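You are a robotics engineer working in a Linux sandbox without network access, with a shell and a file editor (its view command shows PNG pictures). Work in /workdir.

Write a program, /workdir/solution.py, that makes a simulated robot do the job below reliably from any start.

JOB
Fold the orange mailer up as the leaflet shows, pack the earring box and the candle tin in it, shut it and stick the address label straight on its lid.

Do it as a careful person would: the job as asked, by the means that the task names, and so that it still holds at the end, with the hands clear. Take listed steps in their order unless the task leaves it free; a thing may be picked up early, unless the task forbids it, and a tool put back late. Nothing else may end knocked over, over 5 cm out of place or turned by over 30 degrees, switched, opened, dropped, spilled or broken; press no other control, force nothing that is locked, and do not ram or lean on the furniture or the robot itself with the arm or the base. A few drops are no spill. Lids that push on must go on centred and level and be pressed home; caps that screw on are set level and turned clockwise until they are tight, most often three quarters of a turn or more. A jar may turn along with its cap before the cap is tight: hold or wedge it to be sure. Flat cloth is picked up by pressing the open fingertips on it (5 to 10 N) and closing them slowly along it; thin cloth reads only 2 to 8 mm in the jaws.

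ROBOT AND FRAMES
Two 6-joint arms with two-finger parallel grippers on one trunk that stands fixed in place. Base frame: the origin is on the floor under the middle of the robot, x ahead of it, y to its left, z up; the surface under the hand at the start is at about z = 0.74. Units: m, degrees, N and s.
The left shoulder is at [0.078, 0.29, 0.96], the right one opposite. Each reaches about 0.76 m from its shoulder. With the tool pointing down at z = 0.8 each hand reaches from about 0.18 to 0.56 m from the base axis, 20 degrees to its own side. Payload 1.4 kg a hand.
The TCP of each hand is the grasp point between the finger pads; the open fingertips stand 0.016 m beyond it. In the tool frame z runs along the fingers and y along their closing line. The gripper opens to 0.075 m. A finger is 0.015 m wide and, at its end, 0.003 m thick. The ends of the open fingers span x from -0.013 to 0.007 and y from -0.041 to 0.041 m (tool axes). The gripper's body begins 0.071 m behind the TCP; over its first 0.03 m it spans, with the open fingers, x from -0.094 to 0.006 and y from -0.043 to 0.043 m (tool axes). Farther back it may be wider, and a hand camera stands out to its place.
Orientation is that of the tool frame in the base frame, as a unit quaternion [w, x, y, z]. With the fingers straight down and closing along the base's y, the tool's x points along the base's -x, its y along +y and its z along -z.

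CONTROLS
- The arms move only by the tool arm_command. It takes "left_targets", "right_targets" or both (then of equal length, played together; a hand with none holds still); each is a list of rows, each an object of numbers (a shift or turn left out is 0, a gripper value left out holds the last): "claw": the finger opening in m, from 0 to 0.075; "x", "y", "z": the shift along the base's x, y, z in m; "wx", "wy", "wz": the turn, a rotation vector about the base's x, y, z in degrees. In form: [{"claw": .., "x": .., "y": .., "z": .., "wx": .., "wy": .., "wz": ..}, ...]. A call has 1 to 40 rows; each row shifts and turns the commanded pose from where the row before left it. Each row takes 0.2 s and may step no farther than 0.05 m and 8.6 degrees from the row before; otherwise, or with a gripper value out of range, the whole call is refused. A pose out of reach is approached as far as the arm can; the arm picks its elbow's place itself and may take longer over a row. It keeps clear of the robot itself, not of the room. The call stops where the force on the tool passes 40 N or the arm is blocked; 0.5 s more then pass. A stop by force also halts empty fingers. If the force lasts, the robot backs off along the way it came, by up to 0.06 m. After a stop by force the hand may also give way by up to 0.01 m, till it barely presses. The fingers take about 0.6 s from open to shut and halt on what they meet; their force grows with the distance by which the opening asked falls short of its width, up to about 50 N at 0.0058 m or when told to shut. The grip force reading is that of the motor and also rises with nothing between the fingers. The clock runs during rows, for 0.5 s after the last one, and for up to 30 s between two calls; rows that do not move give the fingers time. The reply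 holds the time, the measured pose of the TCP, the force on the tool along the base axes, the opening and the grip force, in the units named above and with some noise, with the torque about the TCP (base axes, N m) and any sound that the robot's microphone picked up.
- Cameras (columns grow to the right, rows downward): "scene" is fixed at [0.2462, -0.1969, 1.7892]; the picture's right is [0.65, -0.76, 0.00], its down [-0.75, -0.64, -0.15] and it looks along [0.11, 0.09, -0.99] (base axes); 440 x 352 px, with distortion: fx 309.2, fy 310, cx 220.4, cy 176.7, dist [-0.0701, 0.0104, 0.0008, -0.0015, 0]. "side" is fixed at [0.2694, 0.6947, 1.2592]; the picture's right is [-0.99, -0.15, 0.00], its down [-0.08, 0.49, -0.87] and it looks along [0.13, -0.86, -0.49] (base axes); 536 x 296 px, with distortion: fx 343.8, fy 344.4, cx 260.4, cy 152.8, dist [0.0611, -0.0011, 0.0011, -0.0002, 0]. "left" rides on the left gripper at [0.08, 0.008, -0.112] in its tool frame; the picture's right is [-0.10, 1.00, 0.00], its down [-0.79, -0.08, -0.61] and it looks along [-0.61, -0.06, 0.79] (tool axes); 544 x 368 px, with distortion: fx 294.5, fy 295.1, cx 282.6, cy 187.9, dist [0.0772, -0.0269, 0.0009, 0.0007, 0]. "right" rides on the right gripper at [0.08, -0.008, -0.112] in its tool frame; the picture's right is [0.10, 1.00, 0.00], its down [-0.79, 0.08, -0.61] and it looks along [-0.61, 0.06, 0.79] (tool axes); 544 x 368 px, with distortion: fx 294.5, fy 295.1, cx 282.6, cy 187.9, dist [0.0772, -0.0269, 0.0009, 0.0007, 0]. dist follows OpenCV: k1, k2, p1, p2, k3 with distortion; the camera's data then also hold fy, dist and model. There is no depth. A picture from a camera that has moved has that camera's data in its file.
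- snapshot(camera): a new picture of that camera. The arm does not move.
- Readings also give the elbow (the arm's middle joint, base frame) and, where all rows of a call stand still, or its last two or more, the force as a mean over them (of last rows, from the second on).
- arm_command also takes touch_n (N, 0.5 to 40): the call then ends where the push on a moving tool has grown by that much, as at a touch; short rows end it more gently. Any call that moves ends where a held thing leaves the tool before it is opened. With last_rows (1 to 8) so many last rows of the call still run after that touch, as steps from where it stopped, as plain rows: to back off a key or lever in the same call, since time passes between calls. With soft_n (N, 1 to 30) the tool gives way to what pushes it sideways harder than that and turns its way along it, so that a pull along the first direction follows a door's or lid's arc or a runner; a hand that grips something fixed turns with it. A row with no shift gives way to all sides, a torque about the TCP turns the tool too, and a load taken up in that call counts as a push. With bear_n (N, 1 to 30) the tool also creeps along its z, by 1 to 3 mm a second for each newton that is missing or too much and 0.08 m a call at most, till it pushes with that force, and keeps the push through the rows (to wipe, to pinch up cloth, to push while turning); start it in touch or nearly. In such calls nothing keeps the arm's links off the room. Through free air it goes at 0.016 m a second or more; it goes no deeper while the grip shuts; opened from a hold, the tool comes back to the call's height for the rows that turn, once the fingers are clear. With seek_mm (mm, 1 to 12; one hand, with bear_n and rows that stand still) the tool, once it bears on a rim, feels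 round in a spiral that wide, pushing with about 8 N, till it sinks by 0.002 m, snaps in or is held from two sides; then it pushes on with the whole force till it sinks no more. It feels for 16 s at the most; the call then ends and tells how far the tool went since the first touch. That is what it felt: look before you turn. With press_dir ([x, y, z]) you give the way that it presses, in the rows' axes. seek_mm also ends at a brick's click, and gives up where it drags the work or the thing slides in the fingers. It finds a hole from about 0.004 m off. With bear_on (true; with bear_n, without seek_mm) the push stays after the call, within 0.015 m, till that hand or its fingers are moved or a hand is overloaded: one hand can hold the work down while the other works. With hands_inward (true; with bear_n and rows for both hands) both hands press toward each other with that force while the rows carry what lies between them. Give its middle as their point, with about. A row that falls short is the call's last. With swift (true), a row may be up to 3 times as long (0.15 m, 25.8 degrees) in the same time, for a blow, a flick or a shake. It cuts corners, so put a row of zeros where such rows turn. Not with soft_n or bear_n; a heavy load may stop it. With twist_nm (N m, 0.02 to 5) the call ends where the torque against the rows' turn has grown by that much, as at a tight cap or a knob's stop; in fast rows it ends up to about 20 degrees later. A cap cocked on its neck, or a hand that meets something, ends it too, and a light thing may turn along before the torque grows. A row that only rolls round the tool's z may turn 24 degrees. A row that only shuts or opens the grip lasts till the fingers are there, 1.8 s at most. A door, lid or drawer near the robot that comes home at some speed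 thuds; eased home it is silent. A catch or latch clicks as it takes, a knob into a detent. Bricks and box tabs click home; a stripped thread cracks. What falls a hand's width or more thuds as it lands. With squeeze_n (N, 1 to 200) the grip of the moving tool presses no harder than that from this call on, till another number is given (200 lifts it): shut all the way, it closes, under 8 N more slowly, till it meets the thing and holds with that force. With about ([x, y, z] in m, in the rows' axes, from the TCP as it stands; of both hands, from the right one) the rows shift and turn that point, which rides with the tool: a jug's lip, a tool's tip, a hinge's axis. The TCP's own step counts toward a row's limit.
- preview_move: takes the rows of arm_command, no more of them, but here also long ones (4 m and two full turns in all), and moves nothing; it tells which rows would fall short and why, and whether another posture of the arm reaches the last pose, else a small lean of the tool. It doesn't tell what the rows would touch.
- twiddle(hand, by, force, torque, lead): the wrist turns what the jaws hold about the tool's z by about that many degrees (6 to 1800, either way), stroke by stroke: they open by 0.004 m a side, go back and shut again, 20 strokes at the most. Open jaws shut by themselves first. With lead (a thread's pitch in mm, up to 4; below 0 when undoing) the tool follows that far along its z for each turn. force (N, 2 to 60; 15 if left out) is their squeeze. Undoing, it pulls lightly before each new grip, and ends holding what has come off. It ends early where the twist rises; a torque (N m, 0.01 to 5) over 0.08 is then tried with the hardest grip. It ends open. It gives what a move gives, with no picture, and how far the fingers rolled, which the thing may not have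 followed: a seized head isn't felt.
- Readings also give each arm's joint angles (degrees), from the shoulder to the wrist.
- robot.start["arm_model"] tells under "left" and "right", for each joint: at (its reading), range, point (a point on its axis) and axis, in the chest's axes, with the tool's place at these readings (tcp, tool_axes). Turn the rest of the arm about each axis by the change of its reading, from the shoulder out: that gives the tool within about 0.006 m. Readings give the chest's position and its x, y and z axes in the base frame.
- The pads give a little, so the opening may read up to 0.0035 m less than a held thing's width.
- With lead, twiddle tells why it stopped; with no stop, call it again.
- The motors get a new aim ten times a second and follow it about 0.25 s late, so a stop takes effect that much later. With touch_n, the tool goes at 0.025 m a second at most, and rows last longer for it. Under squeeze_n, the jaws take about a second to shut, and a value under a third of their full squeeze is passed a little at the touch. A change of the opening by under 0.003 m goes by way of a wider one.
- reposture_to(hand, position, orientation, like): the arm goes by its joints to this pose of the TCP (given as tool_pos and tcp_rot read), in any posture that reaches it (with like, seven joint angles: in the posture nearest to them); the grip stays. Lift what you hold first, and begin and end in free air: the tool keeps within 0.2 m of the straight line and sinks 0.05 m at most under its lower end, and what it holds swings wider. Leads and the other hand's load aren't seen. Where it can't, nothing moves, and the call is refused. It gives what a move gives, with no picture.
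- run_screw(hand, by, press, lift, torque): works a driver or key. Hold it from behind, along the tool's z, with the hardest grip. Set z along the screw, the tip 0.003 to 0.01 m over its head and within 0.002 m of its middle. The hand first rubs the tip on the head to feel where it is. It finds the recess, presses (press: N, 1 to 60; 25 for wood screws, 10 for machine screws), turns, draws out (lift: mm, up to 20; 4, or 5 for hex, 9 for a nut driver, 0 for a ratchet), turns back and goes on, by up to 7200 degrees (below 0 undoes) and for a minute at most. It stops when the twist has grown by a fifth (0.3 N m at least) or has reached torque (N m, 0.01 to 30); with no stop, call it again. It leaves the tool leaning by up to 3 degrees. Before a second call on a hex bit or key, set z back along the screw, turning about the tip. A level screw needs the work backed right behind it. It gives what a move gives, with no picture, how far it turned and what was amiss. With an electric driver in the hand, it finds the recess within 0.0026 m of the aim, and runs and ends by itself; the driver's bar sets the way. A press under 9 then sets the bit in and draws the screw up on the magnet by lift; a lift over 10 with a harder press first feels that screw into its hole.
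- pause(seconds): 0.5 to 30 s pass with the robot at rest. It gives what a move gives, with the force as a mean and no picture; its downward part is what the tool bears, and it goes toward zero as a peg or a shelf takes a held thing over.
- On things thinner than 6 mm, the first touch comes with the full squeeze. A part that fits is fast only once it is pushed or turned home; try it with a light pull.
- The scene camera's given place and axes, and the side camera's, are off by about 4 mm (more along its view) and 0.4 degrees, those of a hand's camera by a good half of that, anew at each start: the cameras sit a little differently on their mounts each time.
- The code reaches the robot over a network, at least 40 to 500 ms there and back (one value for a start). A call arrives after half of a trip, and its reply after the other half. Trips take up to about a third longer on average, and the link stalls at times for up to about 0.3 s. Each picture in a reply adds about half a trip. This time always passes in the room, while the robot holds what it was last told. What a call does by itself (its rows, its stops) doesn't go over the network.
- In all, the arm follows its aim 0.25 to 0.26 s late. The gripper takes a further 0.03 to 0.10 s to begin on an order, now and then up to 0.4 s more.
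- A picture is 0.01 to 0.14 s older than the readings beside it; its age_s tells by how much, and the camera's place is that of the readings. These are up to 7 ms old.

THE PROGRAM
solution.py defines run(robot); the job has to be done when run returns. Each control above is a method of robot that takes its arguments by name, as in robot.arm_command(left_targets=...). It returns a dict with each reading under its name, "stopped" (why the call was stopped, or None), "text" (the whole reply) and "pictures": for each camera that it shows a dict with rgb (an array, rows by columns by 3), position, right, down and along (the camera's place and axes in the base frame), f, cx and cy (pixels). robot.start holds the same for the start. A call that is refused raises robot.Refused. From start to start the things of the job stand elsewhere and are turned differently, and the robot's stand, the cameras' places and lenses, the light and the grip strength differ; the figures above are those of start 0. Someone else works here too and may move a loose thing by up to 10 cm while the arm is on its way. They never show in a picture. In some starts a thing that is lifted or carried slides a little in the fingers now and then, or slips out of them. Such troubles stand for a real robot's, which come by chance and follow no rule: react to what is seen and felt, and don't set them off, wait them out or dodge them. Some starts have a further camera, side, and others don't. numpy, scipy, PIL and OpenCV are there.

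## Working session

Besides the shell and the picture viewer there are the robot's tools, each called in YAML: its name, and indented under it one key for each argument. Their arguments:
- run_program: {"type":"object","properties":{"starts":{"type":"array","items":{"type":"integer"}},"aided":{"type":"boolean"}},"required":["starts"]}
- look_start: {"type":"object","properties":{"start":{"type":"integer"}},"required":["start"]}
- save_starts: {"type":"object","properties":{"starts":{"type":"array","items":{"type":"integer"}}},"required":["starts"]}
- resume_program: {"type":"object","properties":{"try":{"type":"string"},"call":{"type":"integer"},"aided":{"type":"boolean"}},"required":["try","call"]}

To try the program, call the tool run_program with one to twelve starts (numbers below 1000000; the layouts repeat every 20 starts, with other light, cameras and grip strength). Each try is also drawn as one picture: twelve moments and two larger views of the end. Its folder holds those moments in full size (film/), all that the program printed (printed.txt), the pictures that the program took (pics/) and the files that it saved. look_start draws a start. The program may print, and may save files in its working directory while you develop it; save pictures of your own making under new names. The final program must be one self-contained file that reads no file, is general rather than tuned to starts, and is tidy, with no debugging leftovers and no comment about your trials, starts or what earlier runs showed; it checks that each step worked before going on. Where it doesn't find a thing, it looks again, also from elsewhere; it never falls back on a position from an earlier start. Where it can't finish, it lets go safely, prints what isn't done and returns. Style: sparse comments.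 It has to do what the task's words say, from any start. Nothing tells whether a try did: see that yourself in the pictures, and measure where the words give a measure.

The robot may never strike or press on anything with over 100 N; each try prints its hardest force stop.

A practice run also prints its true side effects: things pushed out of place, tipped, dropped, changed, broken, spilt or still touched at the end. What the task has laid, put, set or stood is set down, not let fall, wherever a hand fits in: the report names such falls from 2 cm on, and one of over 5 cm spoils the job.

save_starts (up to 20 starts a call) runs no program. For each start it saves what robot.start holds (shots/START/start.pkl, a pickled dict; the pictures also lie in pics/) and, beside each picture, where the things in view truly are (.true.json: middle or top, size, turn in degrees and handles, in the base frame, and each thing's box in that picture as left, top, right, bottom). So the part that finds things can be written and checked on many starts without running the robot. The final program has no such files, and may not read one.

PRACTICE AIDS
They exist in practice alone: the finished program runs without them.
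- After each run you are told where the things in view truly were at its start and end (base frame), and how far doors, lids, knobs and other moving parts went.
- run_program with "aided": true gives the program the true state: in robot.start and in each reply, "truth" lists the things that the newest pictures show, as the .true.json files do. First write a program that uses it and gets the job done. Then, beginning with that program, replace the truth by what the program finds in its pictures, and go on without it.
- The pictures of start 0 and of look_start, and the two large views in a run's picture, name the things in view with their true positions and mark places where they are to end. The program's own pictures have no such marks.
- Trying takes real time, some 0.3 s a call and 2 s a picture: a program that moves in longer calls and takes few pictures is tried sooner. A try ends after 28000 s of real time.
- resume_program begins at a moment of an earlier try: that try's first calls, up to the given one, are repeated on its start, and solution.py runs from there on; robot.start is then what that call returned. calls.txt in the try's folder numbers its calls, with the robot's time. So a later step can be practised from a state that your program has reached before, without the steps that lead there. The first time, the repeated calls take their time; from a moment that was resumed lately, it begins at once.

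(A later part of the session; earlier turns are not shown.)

```bash
cd /workdir; cat src/hands.py
```

```text
from vision import *

# ---------------------------------------------------------------- moving and looking round the mailer

PARK = {h: Way((165, SIDE[h] * 230, 225), tilt(-90, 10), 40) for h in HANDS}
FLAT = dict({name: 0.0 for name in NAMES[1:]}, x=420, y=0, yaw=0, on_back=True)
SURVEY = {'left': [(420, 320, 0), (560, 220, 0), (330, 420, 0), (330, 150, 0), (560, 420, 0), (450, 0, 0)],
          'right': [(450, -300, 40), (570, -280, 40), (330, -300, 40), (450, -120, 40)]}
AIMS = np.array([tilt(*a) for a in np.random.default_rng(0).uniform((-220, -35, -45), (40, 40, 45), (4000, 3))])


class Moved(Trouble):
    pass


class Hands(Rig):
    """Waypoints are given in the mailer's frame for the right hand at work; with s = -1 they are mirrored."""

    def __init__(self, robot):
        super().__init__(robot)
        self.state, self.things, self.s = dict(FLAT), {}, 1
        self.room = self.scene = self.tape = self.doubt = None
        self.grips, self.packed, self.locked = {}, {}, set()

    # ------------------------------------------------ moves

    def roles(self):
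        """The working hand and the other one."""
        return HANDS[::-self.s]

    def placed(self, hand, way):
        """A hand that holds the mailer keeps to the pose at which it took it."""
        return (way if self.s > 0 else way.mirrored()).moved(*place(self.grips.get(hand, pose_of(self.state))))

    def clearance(self, taking=None):
        """A measure of a body's distance from all that stands about, except from goods being taken and their table."""
        boxes = TRUNK + [box for state in (self.state, self.doubt) if state for box in panel_boxes(shape(state))]
        boxes += [(rz(pose[2]), np.array([*pose[:2], 9]), np.array([28, 24, 9])) for n, pose in self.things.items()
                  if n in GOODS and n != taking]
        solids = stack(boxes)

        def clear(body):
            (x, y, z), radii = body[0].T, body[1]
            around = self.room.gaps(body[0]) if self.room else np.min([z - 80, 600 + 0.45 * z - x, y + 410], 0)
            return min(gap(body, solids), (np.minimum(around, z + 30 * bool(taking)) - radii).min())
        return clear

    def fly(self, goals, margin=20):
        """Free travel to waypoints in the world; a hand that is in the way is parked first."""
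        clear = self.clearance()
        for hand in goals:
            arm = self.arms[hand]
            out = Way(arm.tip(), arm.forward(arm.q)[1], arm.claw, speed=120).back(40)
            q, room = arm.inverse(out.p, out.R)
            if room > 3 and not arm.lost and clear(arm.body()) < min(8, clear(arm.body(q)) - 8):
                self.play_ways({hand: [out]})
        ends = {h: self.arms[h].laden(self.arms[h].inverse(w.p, w.R)[0], w.claw) for h, w in goals.items()}
        leader = next(iter(goals))
        other = HANDS[leader == 'left']
        if other not in self.grips and apart(ends[leader], self.arms[other].body()) < (15 if other in goals else 40):
            self.travel({other: PARK[other].but(claw=self.arms[other].claw)}, clear, margin)
        self.travel(goals, clear, margin)

    def park(self, *hands):
        if self.tape is None:
            self.fly({h: PARK[h].but(claw=0) if self.arms[h].load else PARK[h] for h in hands})

    def play_ways(self, paths, settle=False, firm=False, **options):
        """With firm, the hand is meant to press hard and a stop by force is no trouble."""
        stop = self.move(paths, **options)
        if stop and not (firm and 'force' in stop):
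            raise Trouble(f'a move was stopped: {stop}')
        if settle:
            free = {h: ways[-1] for h, ways in paths.items() if h not in self.grips and not ways[-1].force.any()}
            if any(norm(self.arms[h].tip(way.finger) - way.tip) > 12 for h, way in free.items()):
                raise Moved('a hand has met something on its way')
            self.settle(*free)

    def go(self, work=None, other=None):
        if self.tape is not None:
            return self.do(work and [work], other and [other])
        self.fly({h: self.placed(h, w) for h, w in zip(self.roles()[::-1], (other, work)) if w})

    def do(self, work=None, other=None, **options):
        paths = {h: [self.placed(h, w) for w in ways] for h, ways in zip(self.roles(), (work, other)) if ways}
        if self.tape is None:
            return self.play_ways(paths, **options)
        for leg in range(max(map(len, paths.values()))):
            self.tape.append({h: ways[min(leg, len(ways) - 1)] for h, ways in paths.items()})

    def pinched(self, hand, what):
        if self.tape is None and self.arms[hand].opening < 1:
            raise Trouble(f'the {what} is not between the fingers')

    def recover(self, trouble):
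        """Backs the hands out along their fingers, the one that holds the mailer last, after setting down what they carry."""
        print(trouble)
        order = sorted(HANDS, key=lambda hand: hand in self.grips)
        self.tape, self.grips, clear = None, {}, self.clearance()
        for hand in order:
            arm = self.arms[hand]
            try:
                if arm.lost:
                    self.anchor(arm)
                here = Way(arm.tip(), arm.forward(arm.q)[1], arm.claw, speed=60)
                if arm.load and not arm.load['width']:
                    # the label would cling to an opened finger, so it is kept
                    self.move({hand: [here.by(z=max(110 - here.tip[2], 10))]})
                    continue
                if arm.load and not arm.dropped():
                    self.move({hand: [here.but(tip=(*here.tip[:2], 4), speed=25)]}, touch_n=8)
                    here = here.but(tip=arm.tip())
                elif clear(arm.body()) > 15 and not arm.push.any():
                    arm.load = None
                    continue
                arm.load, here = None, here.but(claw=min(arm.opening + 26, 75) if arm.opening > 4 or arm.claw < 1 else arm.claw)
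                self.move({hand: [here]}, hold=3)
                self.move({hand: [here.back(25).by(z=np.clip(80 - here.tip[2], 15, 60)), here.back(40).by(z=max(95 - here.tip[2], 20))]},
                          squeeze_n=200)
            except Trouble as further:
                print(further)

    def wait(self, seconds):
        if self.tape is None:
            self.call('pause', seconds=seconds)

    def expect(self, **angles):
        """Notes the creases' new angles; a name that ends in _ means the working hand's side."""
        self.state = {**self.state, **{self.crease(n): a for n, a in angles.items()}}
        if self.tape is not None:
            self.tape.append({'card': shape(self.state)})

    def crease(self, name):
        return name[:-1].replace('_', ' ') + '-+'[self.s > 0] if name.endswith('_') else name

    def angle(self, name):
        return self.state[self.crease(name)]

    # ------------------------------------------------ pictures

    def view(self, camera, slack=None):
        picture = self.call('snapshot', camera=camera)['pictures'][camera]
        bodies = [a.body(claw=a.opening) for a in self.arms.values()]
        if camera == 'scene':
            return View(picture, *(self.scene or camera_of(picture)), bodies, slack or (0.5, 0.03))
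        arm = self.arms[camera]
        return View(picture, *arm.camera(joints_of(arm, picture), arm.drag), bodies, slack or (0.7, 0.12))

    def vantages(self, hand, target, distances, other, ray=None, margin=45):
        """Free poses from which the hand's camera sees the target, those that look along the ray first."""
        arm, clear = self.arms[hand], self.clearance()
        rays = AIMS @ arm.lens[1] @ [0, -0.17, 0.985]
        order = np.argsort(-rays @ ray) if ray is not None else np.arange(len(rays))
        for k in order[rays[order, 2] < (-0.5 if ray is None else max(-0.5, ray[2]))][:1500]:
            eye = target - np.interp(k % 7, (0, 6), distances) * rays[k]
            way = Way(eye - AIMS[k] @ (arm.lens[0] - TIP), AIMS[k], 75)
            q, room = arm.inverse(way.p, way.R, False)
            if room > 8:
                body = arm.body(q, 75)
                sight = np.linspace(eye, target, 12)[:-3], np.zeros(9)
                if min(clear(body), apart(body, other)) > margin and apart(sight, other) > 10:
                    yield way, q

    def watch(self, distances=(260, 360), **aims):
        """Points the hands' cameras along (target, ray). Returns the hands that got there."""
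        goals = {}
        for hand, (target, ray) in aims.items():
            arm, other = self.arms[hand], self.arms[HANDS[hand == 'left']]
            if arm.load:
                continue
            there = goals.get(other.name, PARK[other.name] if other.name in aims else None)
            body = other.body(other.inverse(there.p, there.R)[0], 75) if there else other.body()
            options = list(islice(self.vantages(hand, np.array(target, float), distances, body, np.array(ray)), 6))
            if options:
                goals[hand] = min(options, key=lambda option: norm(option[1] - arm.q))[0]
        if goals:
            self.fly(goals)
            self.wait(0.5)
        return list(goals)

    def sweep(self, hand):
        """The fixed camera's view, then the hand's views of its part of the table."""
        yield self.view('scene')
        for spot in SURVEY[hand]:
            if self.watch((330, 420), **{hand: (spot, (0.3, 0, -1))}):
                yield self.view(hand)

    def hinges(self):
        """The creases that can still move."""
        fast = [n + '-+'[s > 0] for s in self.locked for n in ('outer', 'top', 'inner', 'front ear', 'back ear')]
        return [n for n in NAMES[1:] if n not in fast]

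    def judge(self, views, state, loose):
        """Fits a guess of the state. Returns its score, the state and the share of the edges that were found."""
        slack = {n: 14 if n in loose else 4 if state[n] > 3 else 0.7 for n in self.hinges()}
        views = [copy.copy(v) for v in views]
        state = fit(views, state, dict(x=12, y=12, yaw=6), (22, 16, 11))[0]
        state, evidence = fit(views, state, dict(slack, x=8, y=8, yaw=4), (12, 8, 5, 3, 2))
        found, sought = sum(evidence['found'].values()), sum(evidence['sought'].values())
        return found - 0.6 * (sought - found) + match(views, state) / 100, state, found / (sought + 30)

    def look(self, *hands, before=None, loose=()):
        """Measures the mailer. Creases that should have changed since the state before may have stayed behind."""
        if self.tape is not None:
            return
        views, before = [self.view(camera) for camera in ('scene',) + hands], before or self.state
        changed = [n for n in self.hinges() if abs(self.state[n] - before[n]) > 14]
        standing = bool(self.state['back'] > 30 and self.state['lid'] < 40)
        loose = changed + [self.crease(n) for n in loose] + ['back'] * standing
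        groups = [changed] * (len(changed) > 1) + [[n] for n in changed]
        changes = [{'back': self.state['back'] + sway} for sway in (-12, 12) if standing]
        changes += [{n: before[n] for n in self.hinges() + ['x', 'y', 'yaw', 'on_back']}] * bool(changed)
        changes += [{n: before[n] + share * (self.state[n] - before[n]) for n in group} for group in groups for share in (0, 0.5, 1)]

        def weigh(*guesses):
            best = max((self.judge(views, guess, loose) for guess in guesses), key=first)
            best = max(best, self.judge(views, best[1], loose), key=first) if changed else best
            for change in changes:
                if any(abs(best[1][n] - change[n]) > 6 for n in change if n in PANELS):
                    rival = self.judge(views, {**best[1], **change}, loose)
                    best = rival if rival[0] > best[0] + 12 else best
            return best

        best = weigh(self.state)
        guesses = [self.state] + [before] * bool(changed) + [dict(self.state, on_back=not self.state['on_back'])] * standing
        for view in views:
            if best[2] < 0.55 or norm(pose_of(best[1])[:2] - pose_of(self.state)[:2]) > 25 and view is views[0]:
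                found = [find_mailer(view, guess, guess['yaw'] + np.arange(-60, 61, 6)) for guess in guesses]
                best = max(best, weigh(*filter(None, found)), key=first) if any(found) else best
        if best[2] < 0.4:
            raise Trouble('the mailer does not look as it should')
        self.state, self.doubt = best[1], None

    def inspect(self, before=None):
        """Looks at the mailer from both sides. Where that fails, it is sought from above and looked at from elsewhere."""
        for ahead, inward in ((0.3, 0.6), (0.6, 0.3), (0, 0.4)):
            self.doubt = before
            middle = place(pose_of(self.state))[1] + [0, 0, 30]
            try:
                return self.look(*self.watch(**{h: (middle, (ahead, -inward * SIDE[h], -0.75)) for h in HANDS}), before=before)
            except Trouble as trouble:
                self.recover(trouble)
            self.park(*HANDS)
            view = self.view('scene')
            flags = (False, True) if self.state['back'] > 30 else (True,)
            guesses = [find_mailer(view, dict(self.state, on_back=flag), range(-180, 180, 6)) for flag in flags]
            self.state = max(filter(None, guesses), key=lambda guess: self.judge([view], guess, ())[0], default=self.state)
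        raise Trouble('the mailer has been lost from sight')

    def confirm(self, *hands):
        """Makes sure that the mailer is still in its place. With a hand's view, its new measures are kept."""
        if self.tape is not None:
            return
        known = self.state
        try:
            self.look(*hands)
        except Trouble:
            # a mailer that the fixed camera finds nowhere lies hidden under the hands
            if hands:
                raise
        shift = pose_of(self.state) - pose_of(known)
        if np.hypot(norm(shift[:2]), 2 * wrap(shift[2])) > 15:
            raise Moved('the mailer has been moved')
        self.state = self.state if hands else known

    # ------------------------------------------------ survey

    def locate_blank(self):
        for view in self.sweep('left'):
            state = find_mailer(view, FLAT, range(-180, 180, 5))
            if state:
                return fit([view], state, dict(x=20, y=20, yaw=10))[0]
        raise Trouble('the flat mailer is nowhere to be seen')

    def sights(self, hand):
        """Fits the hand's camera to the blank from widely different postures."""
        arm, R, t = self.arms[hand], *place(pose_of(self.state))
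        ways, joints = zip(*islice(self.vantages(hand, t + R @ [0, 40, 0], (250, 400), self.arms[HANDS[hand == 'left']].body()), 120))
        distance, order = norm(np.array(joints)[:, None] - np.array(joints)), []
        while len(order) < min(10, len(ways)):
            order.append(distance[order].min(0).argmax() if order else distance.sum(0).argmin())
        found = []
        for k in sorted(order[:6], key=lambda k: joints[k][5]) + order[6:]:
            self.fly({hand: ways[k]}, 35)
            self.wait(0.5)
            view = self.view(hand, (25, 5))
            evidence = fit([view], self.state, {}, (30, 22, 15, 10, 6, 4, 2.5, 2, 2))[1]
            if sum(evidence['found'].values()) > max(90, 0.7 * sum(evidence['sought'].values())):
                found.append((arm, arm.q.copy(), arm.drag.copy(), view, weight_of(evidence)))
            if len(found) == 6:
                break
        return found

    def survey(self):
        """Calibrates the arms and the fixed camera on the flat blank, and maps the table."""
        self.fly(PARK, 35)
        self.state = self.locate_blank()
        for _ in range(3):
            fixed, sights, seen = [self.view('scene', (5, 0.4))], [], self.state
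            self.room = Room(fixed, [], seen, {})
            for hand in HANDS:
                sights.append(self.sights(hand))
                fixed.append(self.view('scene'))
                self.fly({hand: PARK[hand]}, 35)
            self.state = self.locate_blank()
            if norm(pose_of(self.state)[:2] - pose_of(seen)[:2]) < 4 and min(map(len, sights)) >= 3:
                pose, misfit = calibrate(list(self.arms.values()), sights[0] + sights[1], pose_of(seen))
                if misfit < 2:
                    break
        else:
            raise Trouble('the cameras could not be calibrated on the mailer')
        self.state = posed(seen, pose)
        fit(fixed[:1], self.state, {}, (22, 15, 8, 4, 2.5, 2))
        self.scene = fixed[0].p, fixed[0].R
        for view in fixed:
            view.p, view.R = self.scene
        others = [self.view(h) for h in self.watch((330, 420), **{h: (SURVEY[h][0], (0.3, 0, -1)) for h in HANDS})]
        fixed.append(self.view('scene'))
        self.room = Room(fixed, others, self.state, {})
        for name in GOODS + (LABEL,):
            self.seek(name, fixed[:2] + others)
        self.room = Room(fixed, others, self.state, self.things)

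    def seek(self, name, views=()):
        """Finds a thing on the table, in the given views or else in new ones."""
        allowed = (GRID[..., 0] > self.room.front) & (GRID[..., 0] < 780) & (GRID[..., 1] > self.room.right)
        allowed &= (self.room.low < 30) | (self.room.tall < 30) if name == LABEL else GRID[..., 1] < 620
        found = [f for f in (find(view, name, allowed) for view in views) if f]
        fresh = self.sweep(HANDS[name == LABEL])
        while not found or max(f[1] for f in found) < 1.15:
            view = next(fresh, None)
            if view is None:
                break
            found += filter(None, [find(view, name, allowed)])
        if not found:
            raise Trouble(f'the {name} is nowhere to be seen')
        self.things[name] = max(found, key=second)[0]
```

```bash
cd /workdir; sed -n 390,590p src/task.py; cat dev/mock.py
```

```text
                if gaps and gaps[-1] < 2:
                    break
        return min(gaps, default=100 * np.sin(np.radians(178 - self.state['back'] - self.state['lid'])))

    # ------------------------------------------------ label

    def label_grips(self):
        """The tool's axes that can take the label off the printer, the flattest first."""
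        arm, options = self.arms['right'], []
        for grip in product((40, 48, 56), (-1, 1), range(-32, 33, 8)):
            ways = [Way(tip, flat(*grip), 22).moved(*place(self.things[LABEL])) for tip in ((0, -24, 76), (0, -70, 110))]
            joints, rooms = zip(*[arm.inverse(w.p, w.R, False) for w in ways])
            bodies = [arm.body(q, 22) for q in joints]
            margin = min(2 * min(rooms), *[min(gap(b, TRUNK_BOXES), self.room.gaps(b[0][22:], b[1][22:]).min()) + 6 for b in bodies])
            options.append((min(margin, 18) - 0.6 * abs(grip[0] - 48) - grip[1] - 0.2 * abs(grip[2]), grip))
        return [grip for _, grip in sorted(options, reverse=True)]

    def take_label(self, jaws):
        """Pinches the end that overhangs the printer's peel bar and draws the label off."""
        def there(*ways):
            return {'right': [way.moved(rz(pose[2]), middle) for way in ways]}

        self.watch((200, 270), right=(place(self.things[LABEL])[1] + (0, 0, LABEL_HEIGHT), (0.15, 0, -1)))
        self.seek(LABEL, [self.view('right')])
        pose, grip = self.things[LABEL], Way((0, -25, 1), flat(*jaws), 22, speed=40)
        middle = np.r_[pose[:2], LABEL_HEIGHT]
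        self.fly({'right': there(grip.by(y=-42, z=34))['right'][0]})
        self.play_ways(there(grip.by(y=-26, z=3, speed=80)), settle=True)
        view = self.view('right')
        pose, drop = hug(view, view.rgb[..., 0] / 90, block(56, 76, LABEL_HEIGHT), np.r_[pose, 0])
        print('near', pose - np.r_[self.things[LABEL], 0], drop)
        if drop < 0.4 or abs(pose[3]) > 7:
            raise Moved('the label is not in front of the fingers')
        middle = np.r_[pose[:2], LABEL_HEIGHT]
        middle += pose[3] / 100 * (middle - view.p)
        self.play_ways(there(grip.by(y=-18), grip), settle=True)
        self.play_ways(there(grip.by(y=2, z=5, claw=13, speed=20)), hold=1)
        self.play_ways(there(grip.by(y=2.5, z=6, claw=0)), hold=4, squeeze_n=6, firm=True)
        self.play_ways(there(*[grip.by(0, y, z, claw=0, speed=speed) for y, z, speed in (
            (2, 6, 2), (-19, 9, 30), (-44, 25, 30), (-46, 60, 60))]), squeeze_n=200)
        view = self.view('right')
        left, drop = hug(view, view.rgb[..., 0] / 90, block(56, 76, LABEL_HEIGHT), pose)
        print('left', left - pose, drop)
        if drop > 0.6 and norm((left - pose)[:2]) < 8:
            raise Trouble('the label is still on the printer')

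    def label_way(self, jaws, angle, radius=63, claw=0, speed=30):
        """The jaws on an arc about the place of the label's far end."""
        return Way((LABEL_X, *(polar(radius, 180 - angle) + (40, 60))), flat(*jaws), claw, speed=speed)

    def label_turn(self, jaws):
        """How far the label has turned in the jaws, as the left hand sees it over the lid; None if it is not there."""
        self.go(self.label_way(jaws, jaws[0]).by(x=-22, z=25))
        axes = rz(self.state['yaw']) @ rx(-jaws[0])
        plane = axes, self.arms['right'].tip() + 25 * axes[:, 1]
        if not self.watch((220, 300), left=(plane[1], (-0.1, -0.3, -1))):
            return 0
        self.confirm('left')
        view = self.view('left')
        pose, drop = max((hug(view, -view.orange / 0.15, block(56, 76, 0), np.array([0, 0, spin]), plane) for spin in range(-32, 33, 16)), key=second)
        print('held', pose, drop)
        return pose[2] + wrap(heading(axes[:, 0]) - self.state['yaw']) if drop > 0.25 else None

    def lay_label(self, jaws):
        """Touches the label's far end to the lid and lays the rest down from there."""
        arc = partial(self.label_way, jaws)
        thumb, dip = Way((LABEL_X - 5, 27, 60), tilt(-100, 38), 2), jaws[0]
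        self.go(arc(dip).by(z=30), thumb.by(-85, 0, 55))
        self.confirm()
        self.do([arc(dip).by(z=12, speed=60)], settle=True)
        self.confirm()
        self.arms['right'].load = None
        self.do([arc(dip - 2, speed=20)] + [arc(a, 62 + (a < 20)) for a in np.linspace(dip - 12, 6, 4)])
        self.do(other=[thumb.by(z=15, speed=80), thumb.but(speed=30), thumb.but(force=(0, 0, -6), speed=40)], hold=2)
        self.do([arc(6, claw=12)], hold=3)
        self.do([arc(6, claw=12, speed=speed).by(*shift) for shift, speed in (((0, -20, -1), 20), ((0, -47, 6), 40), ((40, -57, 55), 100))])
        dabs = [thumb.but(tip=(LABEL_X + x, y, 60)) for x, y in ((0, 0), (0, -28), (-18, -28), (18, -28), (18, 28), (-18, 28))]
        self.do(other=[thumb.by(z=10, speed=80)] + [way for dab in dabs for way in (
            dab.by(z=8, speed=100), dab.but(force=(0, 0, -6), speed=50), dab.by(z=8, speed=80))] + [thumb.by(-45, -15, 50)])

    def stick_label(self):
        jaws, arm, taken, released = self.label_grips()[0], self.arms['right'], False, False
        for _ in range(6):
            try:
                if not taken:
                    self.arrange([partial(self.lay_label, jaws)], [(1, FACING)])
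                    self.take_label(jaws)
                taken, arm.load = True, dict(ahead=50, radius=40, width=0)
                spin = self.label_turn(jaws)
                if spin is None and released:
                    arm.load = None
                    break
                self.lay_label((*jaws[:2], jaws[2] - spin * (abs(spin) > 6)) if spin else jaws)
            except Trouble as trouble:
                self.recover(trouble)
            self.inspect()
            released = taken and not arm.load
            if released and (skew := self.label_skew()) is not None:
                if abs(skew) > 8:
                    raise Trouble('the label lies askew')
                return
        raise Trouble('the label is not seen on the lid')

    def label_skew(self):
        """The label's turn on the lid; None if it is not seen there."""
        R, t = place(pose_of(self.state))
        expected = np.r_[(R @ (LABEL_X, 4, 0) + t)[:2], self.state['yaw']]
        pose, drop = max((hug(view, -view.orange / 0.15, block(56, 76, 60), expected) for view in map(self.view, HANDS)), key=second)
        print('label', ((place(pose)[1] - t) @ R).round(), wrap(pose[2] - expected[2]), drop)
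        return wrap(pose[2] - expected[2]) if drop > 0.45 else None

    # ------------------------------------------------ order of work

    def attempt(self, stage, plans, done, then=(), tries=4):
        """Carries out a stage until the pictures show that it has worked."""
        while tries > 0:
            if self.state['on_back'] and plans is not SIDEWAYS:
                self.raise_front()
            before, tries = None, tries - 1
            try:
                self.arrange([stage, *then], plans)
                before = self.state
                stage()
            except Trouble as trouble:
                self.doubt = before
                self.recover(trouble)
                if isinstance(trouble, Moved):
                    tries += 0.6
                elif before:
                    self.state = posed(self.rehearse(self.s, stage, state=before)[1], pose_of(self.state))
            self.inspect(before)
            if before and done():
                return
        raise Trouble('the mailer has not taken the fold')

    def raise_back(self):
        self.attempt(self.lift_base, SIDEWAYS, lambda: self.state['back'] > 35, (self.crease_back, self.fold_front), 6)

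    def set_back(self):
        self.attempt(self.crease_back, SIDEWAYS, lambda: self.state['back'] > 75)

    def raise_front(self):
        self.attempt(self.fold_front, SIDEWAYS, lambda: self.state['front'] > 42 and not self.state['on_back'])

    def turn_ears(self, s):
        self.attempt(self.fold_ears, [(s, FACING)], lambda: min(self.angle('back_ear_'), self.angle('front_ear_')) > 62)

    def raise_side(self, s):
        self.attempt(self.roll_side, [(s, FACING)], lambda: s in self.locked or self.angle('outer_') > 80)

    def lock_side(self, s):
        self.attempt(self.seat_side, [(s, FACING)], lambda: s in self.locked)

    def bend_flap(self):
        self.attempt(self.fold_flap, [(1, FACING), (-1, FACING)], lambda: self.state['flap'] > 62)

    def bend_wing(self, s):
        bars = iter([99.5, 98] * (s > 0) + [85] * 9)
        self.attempt(self.fold_wing, [(s, FACING)], lambda: self.angle('wing_') > next(bars))

    def close(self):
        def then():
            side, self.s = self.s, 1
            self.square_up()
            self.lay_label(self.label_grips()[0])
            self.s = side

        self.attempt(self.shut_lid, [(-1, FACING), (1, FACING)], lambda: self.state['back'] + self.state['lid'] > 160, [then])

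    def square(self):
        self.attempt(self.square_up, [(1, FACING), (-1, FACING)], lambda: self.lid_gap() < 4)

    def keep_shut(self):
        if self.lid_gap() > 4:
            self.square()

    def chores(self):
        sides = (('right', 1), ('left', -1))
        return [('finding the things', self.survey), ('raising the back wall', self.raise_back),
                ('creasing the back wall', self.set_back), ('the front wall', self.raise_front),
                *[(f'the {name} ears', partial(self.turn_ears, s)) for name, s in sides],
                *[(f'the {name} side wall', partial(self.raise_side, s)) for name, s in sides],
                *[(f'locking the {name} side wall', partial(self.lock_side, s)) for name, s in sides],
                *[(f'packing the {name}', partial(self.pack, name)) for name in GOODS],
                ('the tuck flap', self.bend_flap), *[(f'the {name} lid wing', partial(self.bend_wing, s)) for name, s in sides],
                ('shutting the lid', self.close), ('pressing the lid home', self.square),
                ('the address label', self.stick_label), ('keeping the lid shut', self.keep_shut),
                ('clearing the hands', partial(self.park, *HANDS))]


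def run(robot):
    job = Job(robot)
    chores = job.chores()
    try:
        while chores:
            chores[0][1]()
            del chores[0]
        print('Done.')
    except Trouble as trouble:
        job.recover(trouble)
        print('Not done:', ', '.join(name for name, _ in chores))
import sys,pickle,time,traceback; sys.path.insert(0,'/workdir/src'); sys.path.insert(0,'/workdir/dev')
from task import *
import plan,tools,hands
np.set_printoptions(suppress=True,precision=0,linewidth=200)
class M:
    class Refused(Exception): pass
    def __init__(s,d): s.start=d; s.P={h:[*Arm(h,d).seen,75] for h in HANDS}; s.t=0; s.n=0; s.w=2.2
    def reply(s):
        r={'stopped':None,'text':'click'}; s.n+=1
        for h,(p,R,c) in s.P.items():
            x,y,z,w=Rotation.from_matrix(R).as_quat(); r.update({h+'_tool_pos':(p+TABLE)/1000,h+'_tcp_rot':[w,x,y,z],h+'_opening':max(c,s.w)/1000})
        return r
    def arm_command(s,**k):
        for h in HANDS:
            for r in k.get(h+'_targets',()):
                p,R,c=s.P[h]; s.P[h]=[p+1000*np.array([r['x'],r['y'],r['z']]),turn([r['wx'],r['wy'],r['wz']])@R,r['claw']*1000]
                q,room=solve(*s.P[h][:2],SIDE[h])
                if min(room,(q-LIMITS[:,0]).min(),(LIMITS[:,1]-q).min())<0: s.bad=getattr(s,'bad',0)+1
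        s.t+=.2*max(len(k.get(h+'_targets',())) for h in HANDS)+.8
        return s.reply()
    def pause(s,seconds): s.t+=seconds; return s.reply()
class J(Job):
    def survey(s):
        n=s.n; T=tools.truth(n); P=lambda k:np.array([*np.array(T[k]['centre'][:2])*1000,T[k]['yaw']])
        s.state=posed(FLAT,P('orange mailer')); s.things={k:P(k) for k in (BOX,TIN,LABEL)}
        pic=s.robot.start['pictures']['scene']
        s.room=Room([View(pic,*camera_of(pic),[a.body() for a in s.arms.values()],(1,1))],[],s.state,s.things)
        s.room.front=FRONT.get(n,s.room.front); s.fly(PARK)
        s.out('room',s.room.front,s.room.right,pose_of(s.state))
    def out(s,*a):
        if V: print('   ',*a)
    def look(s,*h,**k): s.pics+=(1+len(h))*(s.tape is None)
    def confirm(s,*h): s.pics+=s.tape is None
    def view(s,*a): s.pics+=1
    def label_skew(s): return 0
    def lid_gap(s): return 0
    def label_turn(s,jaws): return 0
    def take_label(s,jaws): pass
    def settle(s,*a,**k): pass
    def seek(s,name,views=()):
        if name not in s.things: s.things[name]=np.r_[s.last[:2],0]
    def pick(s,name,hand,way,width):
        plan.find=lambda *a:(s.things[name],2); pw=s.play_ways
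        def f(p,**k):
            if k.get('squeeze_n')==20: s.robot.w=width
            pw(p,**k)
        s.play_ways=f; s.out('pick',name,s.things[name],hand,round(s.ease(hand,way,name))); Job.pick(s,name,hand,way,width); del s.play_ways; s.moves+='p'
    def put(s,name,hand,way): s.out('put',way.tip); Job.put(s,name,hand,way); s.robot.w=2.2; s.last=way.tip
    def shove(s,path):
        Job.shove(s,path); s.out('shove',path[0],'->',pose_of(s.state),'of',path[-1]); s.moves+='s'
    def why(s,moments,pose):
        R,t=place(pose); r=min((m,k,j) for k,mo in enumerate(moments) for j,m in enumerate(s.margins(mo,R,t)))
        return '%.0f #%d.%d/%d %s'%(*r,len(moments),{h[0]:w.tip.round().astype(int).tolist() for h,w in moments[r[1]][0].items()} if r[0]<ENOUGH else '')
    def arrange(s,stages,plans):
        try: Job.arrange(s,stages,plans)
        finally:
            m=s.rehearse(s.s,*stages)[0]; l=s.leeway(list(m),pose_of(s.state)); s.moves+='%.0f '%l
            s.out('at',pose_of(s.state),'s',s.s,s.why(m,pose_of(s.state)))
    def play_ways(s,p,settle=False,**k): Job.play_ways(s,p,**k)
    def recover(s,t): raise RuntimeError(t)
FRONT={}
V='-v' in sys.argv
if __name__=='__main__':
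  for n in [int(a) for a in sys.argv[1:] if a.isdigit()]:
    m=M(pickle.load(open(f'/workdir/shots/{n}/start.pkl','rb'))); j=J(m); j.n=n; j.pics=0; j.moves=''; t0=time.process_time()
    try:
        for name,f in j.chores():
            if V: print(name)
            f()
    except RuntimeError as e: print('FAIL',name,e)
    print(n,'front %d'%j.room.front,j.moves,'| t %.0f calls %d pics %d cpu %.0f bad %d'%(m.t,m.n,j.pics,time.process_time()-t0,getattr(m,'bad',0)),flush=True)
```

```bash
cd /workdir; sed -n 1,304p src/task.py
```

```text
from plan import *

# ---------------------------------------------------------------- the job

SIDEWAYS, FACING = ((1, 0), (-1, 180)), -90
LABEL_X = 12
ASIDE = Way((215, -5, 52), tilt(0, 0, 40), 2, 1)


def flat(dip, camera, skew):
    """Jaws in a plane that dips toward +y, the camera to the left (+1) or right, the fingers skewed within the plane."""
    x = np.array([-camera, 0, 0.0])
    return rx(-dip) @ rz(skew) @ np.c_[x, np.cross(EYE[1], x), EYE[1]]


class Job(Planner):

    # ------------------------------------------------ back and front walls

    def press_down(self, pin, force):
        self.do(other=[pin.but(speed=30), pin.but(force=force, speed=60)])

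    def lift_base(self):
        """Tips the base up about the back crease while the other hand holds the back wall down."""
        def arc(angle, radius, roll, claw, along=0, across=0, speed=150):
            y, z = polar(radius, angle)
            force = polar(along, -angle) + polar(across * min(1, angle / 15), 90 - angle)
            return Way((30, 51.5 - y, z), tilt(-90, 0, roll), claw, -1, (0, *force), speed)

        pin, edge = Way((-20, 98, 3), tilt(-90, 0, -48), 2), arc(0, 172, 6, 72)
        under = arc(2, 178, 33, 62)
        lying = self.state['back'] < 5
        self.go(edge.by(z=50) if lying else under.by(z=70), pin.by(z=45))
        self.confirm()
        self.do([edge.by(z=9) if lying else under.by(z=20)], [pin.by(z=10)], settle=True)
        self.confirm()
        self.press_down(pin, (0, -4, -27))
        if lying:
            # the fingertip carries the edge up by friction, far enough to leave a gap under it
            self.do([edge.but(speed=30), edge.but(force=(0, 0, -3), speed=30), edge.by(y=13, force=(0, 0, -3), speed=40),
                     edge.by(y=13, force=(0, 4, -3), speed=60)])
            self.do([arc(0.5, 159, 6, 72, 5, 2.5, 40)] + [arc(a, 159, 6 - a / 6, 72, 12, 2.5, 60) for a in (2, 5, 10, 15, 20, 28, 36)])
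            self.do([arc(33, 159, 3, 72), arc(28, 188, 6, 72), arc(11, 188, 33, 62)])
        self.do([under.but(speed=100), arc(4, 138, 33, 62, 4, 2, 60)])
        self.do([arc(a, 139, 33, 48, np.interp(a, (15, 60), (3, 0)), 2.7, 100) for a in range(15, 110, 13)],
                [pin.but(force=(0, -2, -18))])
        self.expect(back=106)
        self.do([arc(a, 139, 33, 48) for a in (90, 75, 60, 44)] + [arc(44, 139, 33, 48).back(65)])
        self.do(other=[pin.but(speed=100), pin.by(y=40, z=55)])
        self.expect(back=50)

    def crease_back(self):
        """Bends the back crease as far as it goes and keeps it there, so that it stays nearly square."""
        def arc(angle, push=0, speed=150):
            y, z = polar(135, angle)
            return Way((20, 51.5 - y, z + 5), tilt(-90, 0, 40), 2, 0, (0, *polar(push, 90 - angle)), speed)

        pin, start = Way((0, 245, 3), tilt(-90, 0, -25), 2), self.state['back']
        self.go(arc(start - 16).back(70), pin.by(z=45))
        self.confirm()
        self.do([arc(start - 16)], [pin.by(z=10)])
        self.confirm()
        self.press_down(pin, (0, 0, -15))
        self.do([arc(a, 2) for a in np.linspace(start, 142, 6)] + [arc(150, 2.5, 80)])
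        self.wait(30)
        self.do([arc(a, 0, 200) for a in np.linspace(140, 64, 6)] + [arc(64).back(70)])
        self.do(other=[pin.but(speed=100), pin.by(y=15, z=60)])
        self.expect(back=82)

    def fold_front(self):
        """Pinches the raised front wall and rolls it over while laying the base back on the table."""
        def grip(tip, bend, claw=0, depth=16, force=(0, 0), speed=70):
            R, t = fold({'front': bend}, *tipped(tip))['front']
            return Way(R @ (32, -51.5 - depth, 1.5) + t, R @ rz(-18) @ tilt(-90, 0, 90), claw, 0, (0, *force), speed)

        start = self.state['back'] * self.state['on_back'], self.state['front']
        self.go(grip(*start, 40, 85))
        self.confirm()
        self.do([grip(*start, 40, speed=80)], settle=True)
        self.do([grip(*start)], hold=3)
        self.pinched(self.roles()[0], 'front wall')
        self.expect(on_back=False, back=66, front=60)
        self.do([grip(a, b, force=polar(3.6 * (a < 60), -90 - a) + polar(4 * (20 < a < 60), -a))
                 for a, b in ((70, 2), (55, 7), (35, 33), (15, 73)) if a < start[0]] + [grip(0, 106, force=(0, -6.6))])
        self.wait(5)
        self.do([grip(0, 70, force=(0, -1), speed=100)])
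        self.do([grip(0, 70, 50)], hold=3)
        self.do([grip(0, 70, 50, 95, speed=120)])

    # ------------------------------------------------ ears and side walls

    def hold_front(self, pitch=24):
        hold, over = self.take_front(-1, pitch)
        self.do(other=[hold.but(force=(0, 0, -14))])
        self.confirm(self.roles()[0])
        return hold, over

    def fold_ears(self):
        """Pushes one side's two ears well past square, so that they spring back to it."""
        def back(e, push=0):
            x, y = polar(35, -e) + polar(7, 90 - e)
            R = lean(*[np.interp(e, (-15, 45, 90, 125, 155), v)
                       for v in ((0, -20, -40, -55, -60), (42, 42, 35, 30, 25), (0, -15, -20, -25, -30))])
            return Way((80 + x, 51.5 + y, 14), R, 2, 0, (*polar(push, -90 - e), 0), 80)

        def front(e, push=0):
            x, y = polar(35, e) + polar(7, e - 90)
            return Way((80 + x, -51.5 + y, 14), lean(-60, 30, np.interp(e, (0, 90, 155), (-15, -5, 0))), 2, 0,
                       (*polar(push, 90 + e), 0), 80)

        hold, sweep = self.hold_front(), (10, 45, 70, 90, 110, 125, 140, 155)
        self.go(back(-15).but(tip=(152, 80, 34)))
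        self.do([back(-15).but(tip=(135, 74, 16), speed=100), back(-15)], settle=True)
        self.do([back(e, 3.2) for e in sweep])
        self.wait(3)
        self.do([back(120), back(80), back(55), back(55).but(tip=(140, 0, 37), speed=150)]
                + [front(-15).but(tip=tip, speed=150) for tip in ((155, -75, 37), (125, -75, 16))] + [front(-15)])
        self.do([front(e, 3.2) for e in sweep])
        self.wait(3)
        self.do([front(120), front(80), front(55), front(55).but(tip=(145, -15, 37), speed=150), front(55).but(tip=(160, -15, 70), speed=150)])
        self.expect(back_ear_=88, front_ear_=90, back=min(self.state['back'], 66))
        self.leave_front(*hold)

    def inner_way(self, wall, curl, force, claw, pitch=50, roll=15, y=34, speed=60):
        """A fingertip pushing on the side flap's inner wall."""
        R, t = fold({'outer+': wall, 'top+': curl / 2, 'inner+': curl / 2})['inner+']
        return Way(R @ (188, y, -1.5) + t + (0, 0, 2), tilt(0, pitch, roll), claw, 1, force * R[:, 2], speed)

    def bend_side(self, hold):
        """Raises the front of the mailer to get a finger under the side flap, and gives the flap a first bend."""
        def chord(angle, length, along, across):
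            (x, z), (fx, fz) = polar(length, angle), polar(-along, angle) + polar(across, angle + 90)
            return Way((83.2 + x, -30, z - 10), tilt(0, 0, 24), 2, 1, (fx, 0, fz), 50)

        edge, push = Way((216, -30, 5), tilt(0, 0, 24), 2, 1, speed=60), self.inner_way
        self.go(edge.by(z=28))
        self.do([edge.by(z=9), edge], [hold.but(speed=100), hold.by(z=27)])
        self.do([edge.by(x=-12, z=-1, force=(-3, 0, 0), speed=50)])
        self.do([chord(10, 120, 4, 1), chord(14, 119, 4.5, 1.5)], [hold, hold.but(force=(0, 0, -14))])
        self.do([chord(25, 118, 4, 2), chord(38, 117, 3, 2.4), push(50, 20, 2.5, 2, 15, 22, -20), push(70, 20, 2.5, 2, 30, 15, -5)])
        self.do([push(50, 10, 0, 2, 15, 22, -5, 150), push(25, 0, 0, 2, 0, 30, -5, 150), ASIDE])
        self.expect(outer_=38, top_=3, inner_=3)

    def right_back(self):
        """Pushes the back wall upright, or else its ear would prop the side wall's top."""
        lid = ASIDE.but(finger=0)
        self.do([lid.but(tip=tip) for tip in ((205, 90, 82), (160, 125, 92))]
                + [lid.but(tip=tip, speed=100) for tip in ((108, 118, 92), (108, 75, 102))]
                + [lid.but(tip=(108, 56, 102), force=(0, -1, 0), speed=60)])
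        self.wait(2)
        self.do([lid.but(tip=(108, 80, 102), speed=60), lid.but(tip=(165, 85, 97)), lid.but(tip=(215, 70, 72)), ASIDE])
        self.expect(back=81)

    def roll_side(self):
        """Rolls a side flap over the ears and presses its tab into the slot."""
        def prop(wall, force, pitch, roll, speed=60):
            x, z = polar(42, wall) + polar(2, wall - 90)
            fx, fz = polar(force, wall + 90)
            return Way((83.2 + x, 34, z), tilt(0, pitch, roll), 66, -1, (fx, 0, fz), speed)

        def astride(x, z, roll, claw, force=0, speed=50):
            return Way((x, 37, z), tilt(0, 52, roll), claw, 0, (0, 0, -force), speed)

        hold, push = self.hold_front(), self.inner_way
        before = self.state
        if self.angle('outer_') < 15 and self.angle('top_') + self.angle('inner_') < 50:
            self.bend_side(hold[0])
        else:
            self.go(ASIDE)
        if self.state['back'] < 86:
            self.right_back()
        self.look(self.roles()[0], before=before, loose=('outer_', 'top_', 'inner_'))
        if self.angle('outer_') < 15:
            raise Trouble('the side flap has not come up')
        if self.angle('top_') + self.angle('inner_') > 50:
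            self.do([prop(35, 0, 30, 48, 150).by(x=50), prop(35, 0, 30, 48), prop(60, 2, 36, 44), prop(90, 3.5, 45, 36)])
        else:
            self.do([push(25, 0, 0, 2, 35, 30, speed=150), push(50, 10, 1, 2, 42, 22, speed=100), push(70, 20, 2.5, 20),
                     push(80, 22, 3, 40), push(90, 26, 3.5, 56), push(90, 65, 4, 56), push(90, 95, 4, 56)])
        self.text = ''
        self.do([push(90, 115, 3, 56), astride(43, 32, 10, 50).but(finger=1, force=(0, 0, -3))])
        self.do([astride(62, 31, 6, 38, 1.5), astride(68, 30, 4, 27), astride(77, 27, 1, 15)])
        # the gripper's body presses the wall's top while the jaws bring the tab over its slot
        press = partial(astride, 79, 14, 0, speed=40)
        self.do([press(15, 7)], contact=HEEL)
        for claw in (9, 8.4, 7.8, 7):
            self.do([press(claw, 7)], hold=2, contact=HEEL)
            self.do([press(claw, 22)], hold=2, contact=HEEL, firm=True)
            self.do([press(13, 22)], hold=2, contact=HEEL, firm=True)
            if self.clicked():
                break
        self.do([press(13).by(z=3), press(32).by(z=3)], hold=1, contact=HEEL)
        self.do([Way((80, -20, 85), tilt(0, 35), 32, speed=120)])
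        self.expect(outer_=90, top_=88, inner_=92, back=87)
        self.leave_front(*hold)
        self.clicked()

    def clicked(self):
        """Whether the side wall's tab has been heard to go home."""
        if self.tape is None and 'click' in self.text:
            self.locked.add(self.s)
        return self.tape is not None or self.s in self.locked

    def seat_side(self):
        """Presses a rolled wall's top, which drives its tab home."""
        top = Way((78, -8, 60), lean(-52, -3, -22), 2)
        self.park(self.roles()[1])
        self.go(top.by(z=40))
        self.confirm()
        self.do([top.by(z=10, speed=80)], settle=True)
        self.text = ''
        self.do([top.but(speed=25), top.but(force=(0, 0, -22), speed=40)], hold=2)
        self.do([top.by(z=2, speed=80), top.by(6, -10, 40)])
        self.clicked()
        self.expect(top_=90, inner_=90)

    # ------------------------------------------------ goods

    def lowering(self, x):
        """The left or right hand's way down into the mailer."""
        return Way((x, 1, 7), tilt(0, 27), 56)

    def reach_in(self):
        for x in (-30, 30):
            self.do([self.lowering(x).by(y=-20, z=90), self.lowering(x)])

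    def inside(self, pose):
        R, t = place(pose_of(self.state))
        local = (place(pose)[1] - t) @ R
        return local[0] if within(local, 130, 80) else None

    def pack(self, name):
        for _ in range(5):
            try:
                if self.grips_on(name, (25,))[0][0] < 2:
                    self.set_aside(name, np.zeros((0, 3)))
                hand = self.grips_on(name, (25,))[0][1]
                self.arrange([self.reach_in], [(-SIDE[hand], FACING)])
                grip = next(option[1:] for option in self.grips_on(name, (25,)) if option[1] == hand)
                down = self.lowering(-np.copysign(30, sum(self.packed.values()) - 1)).moved(*place(pose_of(self.state)))
                over = down.but(claw=0).by(*rz(self.state['yaw']) @ (0, -14, 80))
                self.pick(name, *grip)
                self.fly({hand: over}, 12)
                self.play_ways({hand: [down.by(z=60, claw=0, speed=100)]})
                self.put(name, hand, down)
                self.inspect()
                self.seek(name, [self.view(hand)])
            except Trouble as trouble:
                self.recover(trouble)
                self.inspect()
                self.seek(name)
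            x = self.inside(self.things[name])
            if x is not None:
                self.packed[name] = x
                del self.things[name]
                return
        raise Trouble(f'the {name} could not be packed')

    # ------------------------------------------------ lid

    def needed(self, way):
        """The force that a crease calls for, read from how far the fingertip lags behind this waypoint."""
        hand, push = self.roles()[0], norm(way.force)
        if self.tape is not None:
            return push
        arm, way = self.arms[hand], self.placed(hand, way)
        missing = (way.tip - arm.tip()) @ way.force / push / arm.softness(arm.aim, way.force / push)
        return push + 0.7 * (missing + 0.2 * (push + missing))

    def fold_flap(self):
        """One hand holds the lid upright through its flat wing, the other cranks the tuck flap over."""
        def crank(e, push=0):
            R = lean(*[np.interp(e, (-20, 45, 90, 125, 155), v)
                       for v in ((-70, -70, -70, -60, -60), (60, 55, 45, 45, 45), (5, 0, -5, -25, -38))])
            return Way((25, *(polar(43, 90 + e) + polar(5, e) + (53, 162))), R, 2, 0, (0, *polar(push, 180 + e)), 70)

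        (hand, holder), hold = self.roles(), Way((-42, 53, 120), tilt(90, -50), 0, speed=60)
        lid = hold.but(tip=(-42, 51.5 + 122 / np.tan(np.radians(self.state['back'] + self.state['lid'] / 2)), 120), claw=40)
        self.go(other=lid.back(105))
        self.confirm()
        self.do(other=[lid.back(30, speed=120), lid], settle=True)
        self.grips[holder] = pose_of(self.state)
        self.do(other=[lid.but(claw=0)], hold=3)
        self.pinched(holder, 'lid')
        self.do(other=[hold])
        self.expect(back=89, lid=0)
        self.confirm(hand)
        self.go(crank(-20).but(tip=(110, 85, 240)))
        self.do([crank(-16)], settle=True)
        push = 8.5
        for e in (0, 12, 30, 48, 66, 84, 102, 120, 136):
            way = crank(e, push)
            self.do([way], [hold.but(force=way.force * [0, -1, 0], speed=70)])
            push = np.clip(self.needed(way), 6, 12) if e else push
        self.wait(15)
        self.do([crank(125), crank(100), crank(70), crank(70).but(tip=(120, 0, 200), speed=150)], [hold])
        self.expect(flap=79)
        self.do(other=[hold.but(claw=30)], hold=2)
        self.do(other=[hold.back(105, claw=30, speed=120)])
        self.grips = {}

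    def fold_wing(self):
        """Cranks a lid wing round with the fingertip near its outer edge; the lid sways with the push."""
        def crank(e, push=0):
```

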